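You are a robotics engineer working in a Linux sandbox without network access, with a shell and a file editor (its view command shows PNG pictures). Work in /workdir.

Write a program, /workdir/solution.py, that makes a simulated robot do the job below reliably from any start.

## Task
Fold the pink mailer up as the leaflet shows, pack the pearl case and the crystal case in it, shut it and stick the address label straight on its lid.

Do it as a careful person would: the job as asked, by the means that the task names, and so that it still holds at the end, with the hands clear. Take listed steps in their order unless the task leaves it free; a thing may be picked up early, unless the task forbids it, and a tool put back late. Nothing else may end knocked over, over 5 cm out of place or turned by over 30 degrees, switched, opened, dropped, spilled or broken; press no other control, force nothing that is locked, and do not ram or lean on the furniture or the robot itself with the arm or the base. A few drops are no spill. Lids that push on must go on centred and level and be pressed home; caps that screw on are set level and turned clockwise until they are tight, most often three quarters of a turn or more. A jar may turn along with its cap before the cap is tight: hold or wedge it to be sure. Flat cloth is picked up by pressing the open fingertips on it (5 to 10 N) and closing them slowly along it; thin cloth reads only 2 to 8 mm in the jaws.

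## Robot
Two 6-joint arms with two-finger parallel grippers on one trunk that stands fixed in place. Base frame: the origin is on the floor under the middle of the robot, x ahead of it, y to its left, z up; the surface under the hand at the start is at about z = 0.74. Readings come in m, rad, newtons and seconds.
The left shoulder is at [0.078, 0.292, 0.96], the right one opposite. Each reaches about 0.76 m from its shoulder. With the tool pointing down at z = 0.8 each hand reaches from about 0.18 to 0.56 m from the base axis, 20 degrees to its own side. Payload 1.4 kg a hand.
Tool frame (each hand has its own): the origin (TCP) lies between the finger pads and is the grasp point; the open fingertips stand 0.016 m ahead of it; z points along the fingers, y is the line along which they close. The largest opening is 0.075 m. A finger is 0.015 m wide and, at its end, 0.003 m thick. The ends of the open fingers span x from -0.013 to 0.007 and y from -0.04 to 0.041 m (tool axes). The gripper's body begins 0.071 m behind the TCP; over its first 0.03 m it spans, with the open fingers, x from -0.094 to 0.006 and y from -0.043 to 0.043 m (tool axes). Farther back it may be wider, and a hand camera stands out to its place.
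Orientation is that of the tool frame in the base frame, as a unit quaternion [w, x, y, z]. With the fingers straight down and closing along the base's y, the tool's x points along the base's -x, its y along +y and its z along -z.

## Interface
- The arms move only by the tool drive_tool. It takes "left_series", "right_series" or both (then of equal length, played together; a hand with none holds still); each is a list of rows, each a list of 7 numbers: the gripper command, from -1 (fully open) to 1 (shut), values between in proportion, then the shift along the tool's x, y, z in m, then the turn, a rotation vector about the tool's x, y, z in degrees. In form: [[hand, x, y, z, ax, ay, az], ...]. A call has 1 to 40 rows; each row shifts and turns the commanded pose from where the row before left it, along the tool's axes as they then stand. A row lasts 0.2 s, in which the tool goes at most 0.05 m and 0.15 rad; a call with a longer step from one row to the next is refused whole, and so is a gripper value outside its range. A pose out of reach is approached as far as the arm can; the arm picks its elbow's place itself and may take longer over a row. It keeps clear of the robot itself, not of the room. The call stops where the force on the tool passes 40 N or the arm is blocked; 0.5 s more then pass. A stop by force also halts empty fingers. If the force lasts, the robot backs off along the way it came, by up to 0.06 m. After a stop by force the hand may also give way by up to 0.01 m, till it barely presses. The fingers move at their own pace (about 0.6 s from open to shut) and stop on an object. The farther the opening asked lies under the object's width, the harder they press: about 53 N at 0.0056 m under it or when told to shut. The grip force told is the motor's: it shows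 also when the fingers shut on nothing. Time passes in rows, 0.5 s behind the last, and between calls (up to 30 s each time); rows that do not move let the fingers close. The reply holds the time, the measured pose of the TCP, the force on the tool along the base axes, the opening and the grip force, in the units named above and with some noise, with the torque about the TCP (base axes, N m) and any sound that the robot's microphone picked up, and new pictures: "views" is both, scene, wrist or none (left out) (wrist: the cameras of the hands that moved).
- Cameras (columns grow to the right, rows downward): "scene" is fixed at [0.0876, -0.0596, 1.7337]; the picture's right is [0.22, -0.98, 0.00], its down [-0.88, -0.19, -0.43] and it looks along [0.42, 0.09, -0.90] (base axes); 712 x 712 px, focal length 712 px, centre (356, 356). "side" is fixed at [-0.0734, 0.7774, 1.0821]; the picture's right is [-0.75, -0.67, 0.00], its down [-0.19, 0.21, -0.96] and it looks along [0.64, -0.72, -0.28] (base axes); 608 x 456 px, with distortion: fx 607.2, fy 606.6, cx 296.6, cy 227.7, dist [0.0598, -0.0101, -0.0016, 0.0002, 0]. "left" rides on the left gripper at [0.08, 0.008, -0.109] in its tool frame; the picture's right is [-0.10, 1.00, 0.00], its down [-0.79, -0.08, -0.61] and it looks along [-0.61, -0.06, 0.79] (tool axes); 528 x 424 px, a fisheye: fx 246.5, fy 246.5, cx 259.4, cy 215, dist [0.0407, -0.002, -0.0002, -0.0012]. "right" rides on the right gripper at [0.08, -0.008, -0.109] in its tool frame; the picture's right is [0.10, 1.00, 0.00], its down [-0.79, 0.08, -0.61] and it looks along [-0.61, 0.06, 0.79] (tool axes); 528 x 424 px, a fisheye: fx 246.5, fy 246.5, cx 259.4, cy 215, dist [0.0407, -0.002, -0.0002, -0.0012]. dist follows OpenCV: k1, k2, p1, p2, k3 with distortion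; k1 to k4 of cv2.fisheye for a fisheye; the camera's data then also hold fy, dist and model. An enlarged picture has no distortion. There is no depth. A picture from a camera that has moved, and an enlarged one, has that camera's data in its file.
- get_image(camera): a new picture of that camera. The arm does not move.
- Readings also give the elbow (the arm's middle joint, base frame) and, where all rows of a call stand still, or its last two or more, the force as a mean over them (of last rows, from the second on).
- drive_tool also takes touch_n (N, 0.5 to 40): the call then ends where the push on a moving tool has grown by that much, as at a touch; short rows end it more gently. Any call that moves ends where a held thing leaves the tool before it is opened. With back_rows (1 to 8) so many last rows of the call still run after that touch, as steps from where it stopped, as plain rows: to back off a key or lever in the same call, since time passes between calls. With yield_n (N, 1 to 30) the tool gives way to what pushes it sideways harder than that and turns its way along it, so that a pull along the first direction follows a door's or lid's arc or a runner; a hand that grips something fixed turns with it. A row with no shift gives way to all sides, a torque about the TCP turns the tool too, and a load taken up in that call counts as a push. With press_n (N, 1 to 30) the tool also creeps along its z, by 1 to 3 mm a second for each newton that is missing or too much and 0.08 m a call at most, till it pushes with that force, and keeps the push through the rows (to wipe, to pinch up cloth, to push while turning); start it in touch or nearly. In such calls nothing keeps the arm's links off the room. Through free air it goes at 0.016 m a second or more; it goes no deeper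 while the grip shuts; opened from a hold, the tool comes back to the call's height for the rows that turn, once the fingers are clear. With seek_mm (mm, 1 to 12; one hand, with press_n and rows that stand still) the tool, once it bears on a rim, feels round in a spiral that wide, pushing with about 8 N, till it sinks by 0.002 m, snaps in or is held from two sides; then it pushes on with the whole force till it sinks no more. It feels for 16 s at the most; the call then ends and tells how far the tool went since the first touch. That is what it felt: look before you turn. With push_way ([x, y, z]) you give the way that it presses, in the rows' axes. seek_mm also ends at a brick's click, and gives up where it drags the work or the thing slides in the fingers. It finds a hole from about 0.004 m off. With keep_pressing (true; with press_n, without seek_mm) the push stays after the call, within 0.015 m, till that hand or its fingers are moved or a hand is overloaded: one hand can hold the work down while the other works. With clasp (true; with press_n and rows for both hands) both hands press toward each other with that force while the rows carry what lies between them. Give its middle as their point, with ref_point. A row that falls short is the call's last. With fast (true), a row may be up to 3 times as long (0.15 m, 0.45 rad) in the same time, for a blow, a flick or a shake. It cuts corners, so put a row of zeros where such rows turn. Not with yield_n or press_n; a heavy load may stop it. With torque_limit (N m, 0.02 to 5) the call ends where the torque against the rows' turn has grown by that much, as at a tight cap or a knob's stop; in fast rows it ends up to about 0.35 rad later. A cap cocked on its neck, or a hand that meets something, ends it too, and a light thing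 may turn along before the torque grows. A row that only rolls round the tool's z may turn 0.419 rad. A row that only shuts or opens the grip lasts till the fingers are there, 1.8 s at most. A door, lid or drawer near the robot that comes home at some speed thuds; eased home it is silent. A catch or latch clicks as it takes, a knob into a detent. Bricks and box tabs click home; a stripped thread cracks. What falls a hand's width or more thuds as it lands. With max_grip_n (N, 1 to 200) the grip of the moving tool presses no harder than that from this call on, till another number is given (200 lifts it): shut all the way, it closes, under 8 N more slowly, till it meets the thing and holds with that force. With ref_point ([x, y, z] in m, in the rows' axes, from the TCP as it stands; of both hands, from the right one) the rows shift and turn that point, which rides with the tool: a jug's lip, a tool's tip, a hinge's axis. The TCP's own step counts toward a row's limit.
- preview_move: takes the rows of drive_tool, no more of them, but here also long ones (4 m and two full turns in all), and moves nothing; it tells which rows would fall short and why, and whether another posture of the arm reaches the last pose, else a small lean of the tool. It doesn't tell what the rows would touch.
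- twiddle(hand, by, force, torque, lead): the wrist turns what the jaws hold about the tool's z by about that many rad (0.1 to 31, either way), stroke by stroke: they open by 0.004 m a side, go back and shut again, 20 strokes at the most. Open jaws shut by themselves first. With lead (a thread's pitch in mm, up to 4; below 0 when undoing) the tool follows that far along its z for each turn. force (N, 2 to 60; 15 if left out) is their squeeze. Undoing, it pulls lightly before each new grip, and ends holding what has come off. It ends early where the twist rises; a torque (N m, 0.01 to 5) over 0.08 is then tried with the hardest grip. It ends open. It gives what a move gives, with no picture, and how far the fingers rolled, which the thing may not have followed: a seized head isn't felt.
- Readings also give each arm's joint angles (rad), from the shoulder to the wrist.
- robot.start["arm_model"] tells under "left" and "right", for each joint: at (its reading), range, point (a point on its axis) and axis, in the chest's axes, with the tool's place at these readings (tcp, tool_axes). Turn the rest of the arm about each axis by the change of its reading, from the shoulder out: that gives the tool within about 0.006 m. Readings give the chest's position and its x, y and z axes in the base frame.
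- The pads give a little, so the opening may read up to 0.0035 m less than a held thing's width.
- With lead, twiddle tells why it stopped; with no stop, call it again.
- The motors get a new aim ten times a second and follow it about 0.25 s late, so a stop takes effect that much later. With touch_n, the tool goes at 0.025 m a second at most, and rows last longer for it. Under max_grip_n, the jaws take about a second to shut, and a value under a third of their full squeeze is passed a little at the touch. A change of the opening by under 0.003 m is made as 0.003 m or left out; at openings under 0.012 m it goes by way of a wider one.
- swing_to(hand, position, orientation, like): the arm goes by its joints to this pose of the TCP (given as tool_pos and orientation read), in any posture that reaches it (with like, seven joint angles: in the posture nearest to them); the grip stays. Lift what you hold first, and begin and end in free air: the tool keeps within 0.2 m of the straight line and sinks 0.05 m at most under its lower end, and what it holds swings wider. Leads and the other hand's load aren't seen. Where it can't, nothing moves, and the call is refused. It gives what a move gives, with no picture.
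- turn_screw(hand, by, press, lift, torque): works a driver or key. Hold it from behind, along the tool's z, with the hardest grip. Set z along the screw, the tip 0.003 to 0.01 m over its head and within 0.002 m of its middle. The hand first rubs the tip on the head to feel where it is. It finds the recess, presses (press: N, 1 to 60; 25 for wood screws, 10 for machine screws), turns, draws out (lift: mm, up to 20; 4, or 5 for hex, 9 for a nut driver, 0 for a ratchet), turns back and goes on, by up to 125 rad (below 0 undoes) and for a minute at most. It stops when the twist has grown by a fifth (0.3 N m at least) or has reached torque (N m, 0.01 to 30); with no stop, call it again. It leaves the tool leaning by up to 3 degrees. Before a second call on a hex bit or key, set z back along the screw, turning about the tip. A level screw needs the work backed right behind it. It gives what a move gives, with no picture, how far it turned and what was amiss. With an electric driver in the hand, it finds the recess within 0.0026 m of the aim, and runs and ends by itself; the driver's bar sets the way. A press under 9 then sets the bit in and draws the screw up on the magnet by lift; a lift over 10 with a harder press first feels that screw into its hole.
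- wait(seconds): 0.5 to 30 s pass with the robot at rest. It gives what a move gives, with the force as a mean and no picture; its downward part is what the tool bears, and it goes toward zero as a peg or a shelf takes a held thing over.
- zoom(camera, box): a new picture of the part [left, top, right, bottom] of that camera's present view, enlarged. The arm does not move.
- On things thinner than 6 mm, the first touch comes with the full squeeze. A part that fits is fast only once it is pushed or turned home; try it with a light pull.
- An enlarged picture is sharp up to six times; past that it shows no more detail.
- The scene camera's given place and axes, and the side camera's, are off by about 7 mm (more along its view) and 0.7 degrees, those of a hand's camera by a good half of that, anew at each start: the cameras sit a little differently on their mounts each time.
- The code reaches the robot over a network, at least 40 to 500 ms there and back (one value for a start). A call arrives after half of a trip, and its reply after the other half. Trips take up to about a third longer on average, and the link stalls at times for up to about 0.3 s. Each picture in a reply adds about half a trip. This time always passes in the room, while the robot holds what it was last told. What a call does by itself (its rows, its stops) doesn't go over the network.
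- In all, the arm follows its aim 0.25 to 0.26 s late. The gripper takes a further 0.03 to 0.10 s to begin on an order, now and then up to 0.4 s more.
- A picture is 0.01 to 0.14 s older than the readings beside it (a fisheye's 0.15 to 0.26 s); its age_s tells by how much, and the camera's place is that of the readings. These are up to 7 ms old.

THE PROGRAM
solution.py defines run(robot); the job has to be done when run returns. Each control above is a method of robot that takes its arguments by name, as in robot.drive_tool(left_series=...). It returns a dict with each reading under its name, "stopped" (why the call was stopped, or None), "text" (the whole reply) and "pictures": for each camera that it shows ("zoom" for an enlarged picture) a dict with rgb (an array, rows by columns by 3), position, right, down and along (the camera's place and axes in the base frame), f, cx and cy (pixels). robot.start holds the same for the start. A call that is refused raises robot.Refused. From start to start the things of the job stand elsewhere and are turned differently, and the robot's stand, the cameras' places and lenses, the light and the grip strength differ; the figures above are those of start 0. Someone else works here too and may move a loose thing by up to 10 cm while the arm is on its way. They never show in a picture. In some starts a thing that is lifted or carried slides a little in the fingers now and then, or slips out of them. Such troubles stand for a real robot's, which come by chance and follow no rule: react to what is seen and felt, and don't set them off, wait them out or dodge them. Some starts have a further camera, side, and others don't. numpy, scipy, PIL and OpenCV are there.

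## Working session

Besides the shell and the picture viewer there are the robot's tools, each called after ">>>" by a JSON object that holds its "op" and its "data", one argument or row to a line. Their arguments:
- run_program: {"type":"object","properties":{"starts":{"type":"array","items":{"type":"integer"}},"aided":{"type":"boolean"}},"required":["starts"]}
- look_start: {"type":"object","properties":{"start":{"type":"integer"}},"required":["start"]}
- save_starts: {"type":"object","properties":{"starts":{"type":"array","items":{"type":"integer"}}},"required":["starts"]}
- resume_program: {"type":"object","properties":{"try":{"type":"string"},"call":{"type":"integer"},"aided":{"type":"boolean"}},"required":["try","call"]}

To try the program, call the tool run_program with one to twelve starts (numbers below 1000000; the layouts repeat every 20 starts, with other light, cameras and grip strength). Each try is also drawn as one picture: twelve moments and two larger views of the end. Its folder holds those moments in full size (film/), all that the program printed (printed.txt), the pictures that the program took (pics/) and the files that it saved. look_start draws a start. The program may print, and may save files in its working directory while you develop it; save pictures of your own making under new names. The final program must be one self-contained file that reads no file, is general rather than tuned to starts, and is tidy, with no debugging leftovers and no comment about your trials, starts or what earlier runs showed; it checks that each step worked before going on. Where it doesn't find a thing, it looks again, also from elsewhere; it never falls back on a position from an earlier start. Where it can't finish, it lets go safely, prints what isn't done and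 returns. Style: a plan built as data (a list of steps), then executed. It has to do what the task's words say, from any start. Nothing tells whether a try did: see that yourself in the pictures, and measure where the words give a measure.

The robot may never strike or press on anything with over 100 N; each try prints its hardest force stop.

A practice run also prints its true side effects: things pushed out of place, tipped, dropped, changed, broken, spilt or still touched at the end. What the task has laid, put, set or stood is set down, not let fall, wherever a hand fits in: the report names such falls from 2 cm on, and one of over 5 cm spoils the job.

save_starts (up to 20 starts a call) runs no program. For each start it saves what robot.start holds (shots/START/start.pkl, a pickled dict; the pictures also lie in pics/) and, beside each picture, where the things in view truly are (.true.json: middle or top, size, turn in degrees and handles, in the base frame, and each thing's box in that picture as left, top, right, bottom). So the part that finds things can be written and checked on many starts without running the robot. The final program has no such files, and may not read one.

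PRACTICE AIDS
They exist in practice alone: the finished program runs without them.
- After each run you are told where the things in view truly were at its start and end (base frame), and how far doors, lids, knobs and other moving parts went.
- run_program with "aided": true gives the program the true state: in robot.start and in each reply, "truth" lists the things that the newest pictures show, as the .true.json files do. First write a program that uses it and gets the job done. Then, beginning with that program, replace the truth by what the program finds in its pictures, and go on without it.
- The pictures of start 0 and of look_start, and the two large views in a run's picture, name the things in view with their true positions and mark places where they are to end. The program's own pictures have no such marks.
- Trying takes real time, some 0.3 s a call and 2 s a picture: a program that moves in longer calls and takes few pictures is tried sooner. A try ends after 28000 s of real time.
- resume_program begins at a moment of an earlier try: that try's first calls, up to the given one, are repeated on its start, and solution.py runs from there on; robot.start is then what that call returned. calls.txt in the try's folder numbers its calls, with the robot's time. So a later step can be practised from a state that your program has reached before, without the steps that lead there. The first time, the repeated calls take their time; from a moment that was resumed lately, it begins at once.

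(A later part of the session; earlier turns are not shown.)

View /workdir/view/m.png

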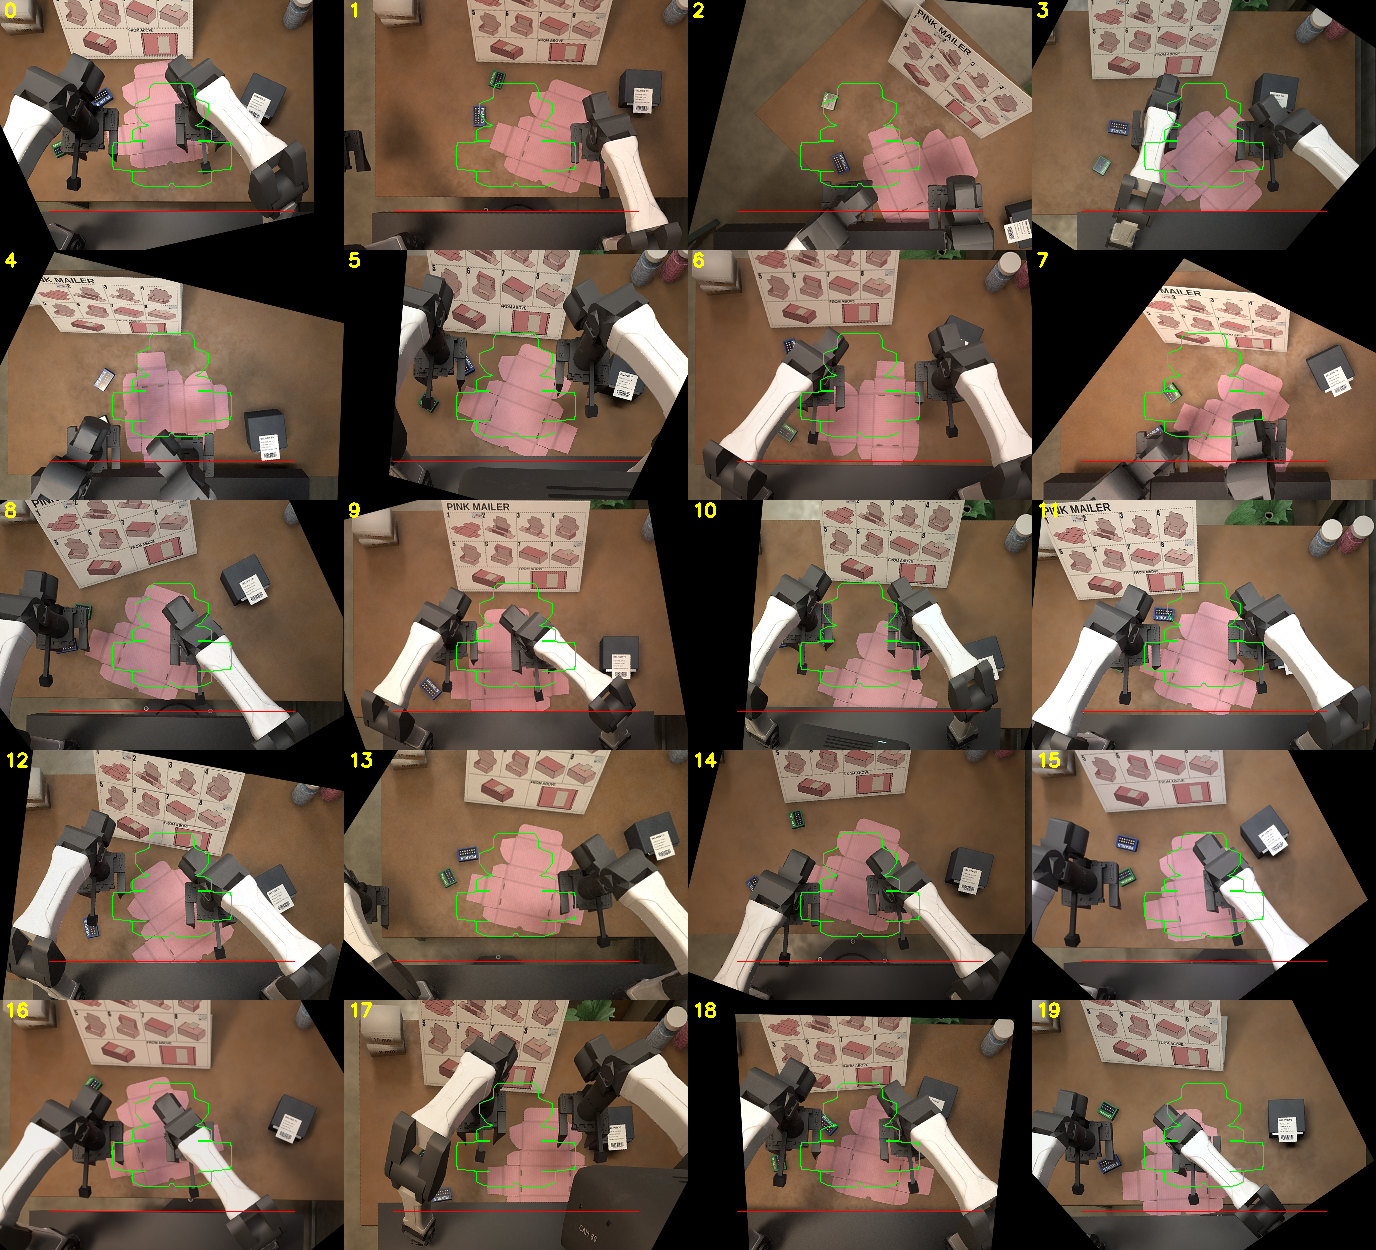

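```bash
cd /workdir/dev; ls; wc -l *.py; cat a_core.py b_rig.py
```

```text
a_core.py
an1.py
an10.py
an2.py
an3.py
an4.py
an5.py
an6.py
an7.py
an8.py
an9.py
b_rig.py
bld
c_flat.py
cal.pkl
clr.py
d_cal.py
dry
e1.py
e2.py
e3.py
e4.py
e_card.py
lg
lib0.py
mk
mont
off.py
p_job.py
rect.py
s15.pkl
t_beam.py
t_d.py
t_d2.py
t_d3.py
t_dl.py
t_find.py
t_fr.py
t_kin.py
t_lay.py
t_lean.py
t_map.py
t_n.py
t_n2.py
t_r2.py
t_reach.py
t_tip.py
t_w.py
vis0.py
x1.py
x10.py
x11.py
x2.py
x3.py
x4.py
x5.py
x6.py
x7.py
x8.py
x9.py
x_base.py
x_lib.py.txt
y_dev.py
   225 a_core.py
    44 an1.py
    11 an10.py
    26 an2.py
    28 an3.py
    16 an4.py
    45 an5.py
    66 an6.py
     5 an7.py
    26 an8.py
    22 an9.py
   152 b_rig.py
   130 c_flat.py
    47 clr.py
   131 d_cal.py
    22 e1.py
    15 e2.py
    38 e3.py
    13 e4.py
    46 e_card.py
    92 lib0.py
     7 off.py
    27 p_job.py
    19 rect.py
    15 t_beam.py
    23 t_d.py
    15 t_d2.py
     6 t_d3.py
    12 t_dl.py
     6 t_find.py
    15 t_fr.py
     9 t_kin.py
    18 t_lay.py
    12 t_lean.py
    11 t_map.py
    22 t_n.py
     7 t_n2.py
     9 t_r2.py
     4 t_reach.py
     8 t_tip.py
    16 t_w.py
    84 vis0.py
    15 x1.py
    82 x10.py
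     3 x11.py
    27 x2.py
    29 x3.py
    36 x4.py
    16 x5.py
    22 x6.py
    36 x7.py
    48 x8.py
    69 x9.py
   192 x_base.py
    66 y_dev.py
  2186 total
"""Fold the pink mailer, pack the two cases in it, shut it and label it."""
import re
from collections import namedtuple

import cv2
import numpy as np
from scipy.optimize import least_squares
from scipy.spatial.transform import Rotation

HANDS = ('left', 'right')
TABLE = 0.74
UP = np.array([0.0, 0.0, 1.0])
DOWN = np.diag([-1.0, 1.0, -1.0])
TIP = np.array([0.001, 0.0, 0.016])         # middle of the fingers' ends, tool frame
OPENING = 0.075
GIVE = (0.017, 0.04, 0.085, 0.137)          # sag of shoulder, elbow and wrist joints, rad per m of the hand's overhang
SERVO = 1 / np.array([300, 300, 300, 16, 16, 10])                   # how far a joint's reading gives, rad per N m
FLEX = np.array([0.0017, 0.0017, 0.004, 0.0085, 0.0137, 0.0137])    # and how far it gives unread


class Trouble(Exception):
    """A step that could not be done."""


# ---------------------------------------------------------------- small geometry

def rot(vector):
    return cv2.Rodrigues(np.asarray(vector, float))[0]


def rotvec(matrix):
    return Rotation.from_matrix(matrix).as_rotvec()


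def turn(axis, degrees):
    return rot(np.radians(degrees) * np.asarray(axis, float))


def unit(vector):
    vector = np.asarray(vector, float)
    return vector / (np.linalg.norm(vector, axis=-1, keepdims=True) + 1e-12)


def heading(degrees):
    return np.array([np.cos(np.radians(degrees)), np.sin(np.radians(degrees)), 0.0])


def wrap(degrees, period=360.0):
    return (degrees + period / 2) % period - period / 2


def stance(body, tilt=0.0, lean=0.0):
    """Fingers down with the gripper's body toward `body`, then its back end tilted toward `lean`."""
    return turn(heading(lean + 90), tilt) @ turn(UP, body) @ DOWN


def orthonormal(matrix):
    u, _, v = np.linalg.svd(matrix)
    return u @ v


# ---------------------------------------------------------------- arms

class Arm:
    """Closed-form kinematics of one arm, with the joint offsets found by calibration.

    A posture is (azimuth, upper arm's slope, forearm's slope, wrist's slope, side tilt, roll).
    """

    def __init__(self, model, chest):
        used = [0, 1, 3, 4, 5, 6]
        points = np.array(model['point'])[used] + chest
        axes = unit(np.array(model['axis'])[used])
        tool = orthonormal(np.array(model['tool_axes']).T)
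        tcp = np.array(model['tcp']) + chest
        self.foot = np.r_[points[0, :2], points[1, 2]]
        wrist = points[5] + axes[5] * ((points[4] - points[5]) @ axes[5])
        self.lengths = np.linalg.norm(np.diff([self.foot, *points[1:4], wrist], axis=0), axis=1)
        self.hand = tool.T @ (tcp + tool @ TIP - wrist)
        self.home = self.posture(tcp + tool @ TIP, tool)
        across = heading(np.degrees(self.home[0]) + 90)
        pitch = -np.sign(axes[1:4] @ across)
        slopes = np.diag([np.sign(axes[0, 2]), 0, 0, 0, 0, np.sign(axes[5] @ tool[:, 2])])
        slopes[1:4, 1:4] = np.tril(np.ones((3, 3))) * pitch
        tilted = turn(axes[4], 1.0) @ tool
        slopes[4, 4] = np.sign(self.posture(wrist + tilted @ self.hand, tilted)[4] - self.home[4])
        self.to_joints = np.linalg.inv(slopes)
        self.at = np.array(model['at'])[used]
        self.range = np.array(model['range'])[used]
        self.offsets, self.lean = np.zeros(6), np.eye(3)
        self.stated = self.mount = None     # the hand camera's place and axes in the tool frame: as given, as found

    def chain(self, posture):
        """Shoulder, elbow, wrist joint, wrist centre, fingertip, and the tool's axes."""
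        g = np.asarray(posture, float)
        c, s = np.cos(g)[..., None], np.sin(g)[..., None]
        out = np.concatenate([c[..., 0, :], s[..., 0, :], 0 * c[..., 0, :]], -1)
        across = np.cross(UP, out)
        points = [self.foot + self.lengths[0] * out]
        for i in (1, 2, 3):
            along = c[..., i, :] * out + s[..., i, :] * UP
            points.append(points[-1] + self.lengths[i] * along)
        z = c[..., 4, :] * along + s[..., 4, :] * across
        x0 = s[..., 3, :] * out - c[..., 3, :] * UP
        x = c[..., 5, :] * x0 + s[..., 5, :] * np.cross(z, x0)
        axes = np.stack([x, np.cross(z, x), z], -1)
        return points + [points[-1] + axes @ self.hand], axes

    def pose(self, posture):
        points, axes = self.chain(posture)
        return points[-1], axes

    def posture(self, tip, axes):
        """The posture for a fingertip pose; NaN where the arm is too short."""
        wrist = tip - axes @ self.hand - self.foot
        out = unit(wrist * [1, 1, 0])
        z = axes[..., 2]
        slope = np.arctan2(z[..., 2], (z * out).sum(-1))
        tilt = np.arcsin(np.clip((z * np.cross(UP, out)).sum(-1), -1, 1))
        x0 = np.sin(slope)[..., None] * out - np.cos(slope)[..., None] * UP
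        roll = np.arctan2((axes[..., 0] * np.cross(z, x0)).sum(-1), (axes[..., 0] * x0).sum(-1))
        r0, upper, fore, link = self.lengths
        r = (wrist * out).sum(-1) - r0 - link * np.cos(slope)
        h = wrist[..., 2] - link * np.sin(slope)
        d = np.hypot(r, h)
        with np.errstate(invalid='ignore'):
            first = np.arctan2(h, r) + np.arccos((upper ** 2 + d ** 2 - fore ** 2) / (2 * upper * d))
            second = np.arctan2(h, r) - np.arccos((fore ** 2 + d ** 2 - upper ** 2) / (2 * fore * d))
        return np.stack([np.arctan2(out[..., 1], out[..., 0]), first, second, slope, tilt, roll], -1)

    def margin(self, tip, axes):
        """How far (rad) the joints are from their ends at this true pose; negative if out of reach."""
        joints = self.at + (self.read_at(tip, axes) - self.home) @ self.to_joints.T
        room = np.minimum(joints - self.range[:, 0], self.range[:, 1] - joints)
        return np.nan_to_num(room, nan=-1.0).min(-1)

    def error(self, posture):
        """How far the true posture is from the one read: the offsets, and the sag under the hand's weight."""
        points, axes = self.chain(posture)
        centre = points[-1] + axes @ [-0.01, 0, -0.11]
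        out = unit((points[0] - self.foot) * [1, 1, 0])
        pitch = np.cumsum([-give * ((centre - points[i]) * out).sum(-1) for i, give in enumerate(GIVE[:3])], 0)
        side = GIVE[3] * np.cross(centre - points[3], -UP) * np.cross(unit(points[3] - points[2]), np.cross(UP, out))
        return self.offsets + np.stack([0 * pitch[0], *pitch, side.sum(-1), 0 * pitch[0]], -1)

    def pose_at(self, posture):
        """The true fingertip pose when this posture is read."""
        tip, axes = self.pose(posture + self.error(posture))
        return self.foot + (tip - self.foot) @ self.lean.T, self.lean @ axes

    def read_at(self, tip, axes):
        """The posture that is read at this true fingertip pose."""
        posture = self.posture(self.foot + (tip - self.foot) @ self.lean, self.lean.T @ axes)
        return posture - self.error(posture - self.error(posture))

    def give(self, posture, push, softness):
        """How far the posture gives when the fingertip pushes with this force and torque."""
        (tip, axes), (tips, turned) = self.pose(posture), self.pose(posture + 1e-5 * np.eye(6))
        slopes = np.c_[tips - tip, rotvec(turned @ axes.T)] / 1e-5
        to_posture = np.linalg.inv(self.to_joints)
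        return to_posture @ (softness * (to_posture.T @ slopes @ push))

    def true(self, tip, axes):
        return self.pose_at(self.posture(tip, axes))

    def tool_under(self, view):
        """The fingertip pose that was read when this hand's camera took the view."""
        axes = view.axes @ self.stated[1].T
        return view.position - axes @ self.stated[0], axes

    def correct(self, view):
        """Put this hand's view where the camera truly was."""
        tip, axes = self.true(*self.tool_under(view))
        view.position, view.axes = tip + axes @ self.mount[0], axes @ self.mount[1]
        return view


# ---------------------------------------------------------------- cameras

class View:
    """A picture with its camera's pose and lens."""

    def __init__(self, picture):
        self.rgb = picture['rgb']
        self.position = np.array(picture['position'], float)
        self.axes = orthonormal(np.array([picture['right'], picture['down'], picture['along']], float).T)
        self.focal = np.array([picture['f'], picture.get('fy', picture['f'])], float)
        self.centre = np.array([picture['cx'], picture['cy']], float)
        self.model = picture.get('model')
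        self.dist = picture.get('dist')

    def lens(self, local):
        """Pixels of points that are given in the camera's frame."""
        if self.model == 'fisheye':
            radius = np.hypot(local[..., 0], local[..., 1])
            angle = np.arctan2(radius, local[..., 2])
            bent = angle * (1 + sum(k * angle ** (2 * i + 2) for i, k in enumerate(self.dist)))
            flat = local[..., :2] * (bent / np.maximum(radius, 1e-9))[..., None]
        else:
            flat = local[..., :2] / np.maximum(local[..., 2:], 1e-3)
            if self.model:
                k1, k2, p1, p2, k3 = self.dist
                a, b = flat[..., 0], flat[..., 1]
                r2 = np.minimum(a * a + b * b, 1.5)
                gain = 1 + k1 * r2 + k2 * r2 ** 2 + k3 * r2 ** 3
                flat = np.stack([a * gain + 2 * p1 * a * b + p2 * (r2 + 2 * a * a),
                                 b * gain + p1 * (r2 + 2 * b * b) + 2 * p2 * a * b], -1)
        return flat * self.focal + self.centre

    def project(self, points):
        return self.lens((np.asarray(points) - self.position) @ self.axes)

    def sample(self, image, pixels):
        flat = np.clip(pixels - 0.5, -9, 9999).astype(np.float32)
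        return cv2.remap(image, flat[..., 0], flat[..., 1], cv2.INTER_LINEAR, borderValue=0)

    def inside(self, pixels, border=4):
        size = np.array(self.rgb.shape[1::-1])
        return ((pixels > border) & (pixels < size - border)).all(-1)

    def plan(self, centre, half, pixel, height):
        """The picture as seen from straight above on a level plane; rows go along x, columns along y."""
        steps = np.arange(-half, half + pixel / 2, pixel)
        grid = np.stack(np.broadcast_arrays(centre[0] + steps[:, None], centre[1] + steps[None], height), -1)
        return self.sample(self.rgb, self.project(grid)), grid


# ---------------------------------------------------------------- moving the arms

Aim = namedtuple('Aim', 'tip axes gap push', defaults=(None,) * 4)
FREE = np.zeros(6)


def push(force, lever=(0, 0, 0)):
    """Force and torque at the fingertips' middle for a force that acts this far from it."""
    return np.r_[force, np.cross(lever, force)]


class Rig:
    """Moves the fingertips through true poses and keeps track of the commands."""

    def __init__(self, robot):
        self.robot = robot
        self.reading = {}
        self.note(robot.start)
        chest = np.array([0.0, 0.0, robot.start['chest position'][2]])
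        self.arms = {h: Arm(robot.start['arm_model'][h], chest) for h in HANDS}
        self.aim, self.command, self.trim, self.adrift = {}, {}, {}, set()
        for h, arm in self.arms.items():
            view, (tip, axes) = View(robot.start['pictures'][h]), self.read(h)
            arm.stated = arm.mount = (axes.T @ (view.position - tip), axes.T @ view.axes)
            self.restart(h, self.gap(h))

    def note(self, reply):
        self.reading.update({k: v for k, v in reply.items() if k != 'pictures'})
        return reply

    def restart(self, hand, gap):
        """Take the hand's present pose as its aim, as the robot does after a stop."""
        self.command[hand], self.trim[hand] = self.read(hand), np.zeros(6)
        self.aim[hand] = Aim(*self.where(hand), gap, FREE)
        self.adrift.add(hand)

    def read(self, hand):
        w, x, y, z = self.reading[hand + '_orientation']
        axes = Rotation.from_quat([x, y, z, w]).as_matrix()
        return np.array(self.reading[hand + '_tool_pos']) + axes @ TIP, axes

    def where(self, hand):
        return self.arms[hand].true(*self.read(hand))

    def gap(self, hand):
        return self.reading[hand + '_finger_gap']

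    def force(self, hand):
        return np.array(self.reading[hand + '_ft_force'])

    def sweep(self, frames, step, swing):
        """One aim a row for each hand that the frames name."""
        hands = [h for h in HANDS if any(h in frame for frame in frames)]
        now = {h: self.aim[h] for h in hands}
        tracks = {h: [] for h in hands}
        for frame in frames:
            goals = {h: Aim(*(old if new is None else new for old, new in zip(now[h], Aim(*frame.get(h, ())))))
                     for h in hands}
            legs = {h: (goal.tip - now[h].tip, rotvec(goal.axes @ now[h].axes.T), goal.push - now[h].push)
                    for h, goal in goals.items()}
            count = int(np.ceil(max([frame.get('rows', 1)] + [
                np.linalg.norm(part) / most - 1e-6
                for leg in legs.values() for part, most in zip(leg, (frame.get('step', step), swing, 6.0))])))
            for h, (shift, spin, rise) in legs.items():
                tracks[h] += [Aim(now[h].tip + shift * t, rot(spin * t) @ now[h].axes, goals[h].gap, now[h].push + rise * t)
                              for t in np.arange(1, count + 1) / count]
            now = goals
        return tracks

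    def play(self, frames, step=0.03, swing=0.11, rest=0, carrying=False, **options):
        """Run key frames, each {hand: Aim}; what is None or left out stays as it is. Returns why it stopped early."""
        tracks = self.sweep(list(frames) + ([{'rows': rest}] if rest else []), step, swing)
        for h, track in tracks.items():
            if self.arms[h].margin(np.array([t.tip for t in track]), np.array([t.axes for t in track])).min() < 0.004:
                raise Trouble(f'a pose lies out of the {h} arm\'s reach')
        while any(tracks.values()):
            before = dict(self.aim)
            series = {h + '_series': self.rows(h, track[:40]) for h, track in tracks.items()}
            reply = self.note(self.robot.drive_tool(**series, **options))
            stop = reply['stopped'] or ('approached as far as' in reply['text'] and 'fell short')
            if not stop:
                tracks = {h: track[40:] for h, track in tracks.items()}
                continue
            for h in HANDS if reply['stopped'] else [h for h in tracks if h + ' hand out of reach' in reply['text']]:
                self.restart(h, self.aim[h].gap)
            row = re.search(r'stopped in row (\d+)', reply['text'])
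            if carrying or not row or 'held thing left' not in reply['text']:
                return stop
            ahead = {h: [before[h]] + tracks.get(h, [before[h]] * max(map(len, tracks.values()))) for h in HANDS}
            tracks = self.sweep([dict(zip(HANDS, pair)) for pair in zip(*ahead.values())][int(row[1]) - 1:], 0.04, 0.12)
        return None

    def settle(self, *hands, within=0.0006):
        """Make up for what the joints' friction leaves of the last move."""
        for _ in range(3):
            off = [h for h in hands if np.linalg.norm(self.where(h)[0] - self.aim[h].tip) > within]
            if not off:
                return
            for h in off:
                arm = self.arms[h]
                lag = arm.read_at(*self.aim[h][:2]) - arm.posture(*self.read(h))
                self.trim[h] = np.clip(self.trim[h] + lag, -0.04, 0.04)
            self.play([{h: Aim() for h in off}], rest=2)

    def arc(self, hand, tip, axes):
        """Poses on the way to a pose when all joints turn evenly."""
        arm = self.arms[hand]
        begin, end = arm.posture(*self.aim[hand][:2]), arm.posture(np.asarray(tip, float), axes)
        if np.isnan(end).any():
            raise Trouble(f'a pose lies out of the {hand} arm\'s reach')
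        count = int(np.abs(end - begin).max() / 0.09) + 1
        return list(zip(*arm.pose(begin + np.linspace(0, 1, count + 1)[1:, None] * (end - begin))))

    def travel(self, goals, rest=0):
        """Swing hands through free air to their aims."""
        ways = {h: [Aim(*pose, Aim(*goal).gap, FREE) for pose in self.arc(h, *goal[:2])] for h, goal in goals.items()}
        frames = [{h: way[i] for h, way in ways.items() if i < len(way)} for i in range(max(map(len, ways.values())))]
        self.trim.update({h: np.zeros(6) for h in goals})
        stop = self.play(frames, step=0.04, swing=0.12, rest=rest)
        if stop:
            raise Trouble(f'a hand was held up on its way: {stop}')
        for h in self.adrift & set(goals):
            self.anchor(h)

    def anchor(self, hand):
        """Give the hand its present command anew as an absolute pose, since a stop leaves it unknown."""
        tip, axes = self.command[hand]
        x, y, z, w = Rotation.from_matrix(axes).as_quat().tolist()
        self.note(self.robot.swing_to(hand=hand, position=(tip - axes @ TIP).tolist(), orientation=[w, x, y, z],
                                      like=list(self.reading[hand + '_joint angles'])))
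        self.adrift.discard(hand)

    def rows(self, hand, track):
        arm, rows = self.arms[hand], []
        for aim in track:
            posture = arm.read_at(aim.tip, aim.axes)
            tip, axes = arm.pose(posture + self.trim[hand] + arm.give(posture, aim.push, SERVO + FLEX))
            old_tip, old_axes = self.command[hand]
            shift = old_axes.T @ (tip - axes @ TIP - old_tip + old_axes @ TIP)
            grip = np.clip(1 - 2 * aim.gap / OPENING, -1, 1)
            rows.append([float(v) for v in (grip, *shift, *np.degrees(rotvec(old_axes.T @ axes)))])
            self.command[hand], self.aim[hand] = (tip, axes), aim
        return rows

    def picture(self, camera):
        return View(self.robot.get_image(camera=camera)['pictures'][camera])

    def enlarge(self, camera, pixel, half):
        box = [int(round(v)) for v in (*(pixel - half), *(pixel + half))]
        return View(self.robot.zoom(camera=camera, box=box)['pictures']['zoom'])
```

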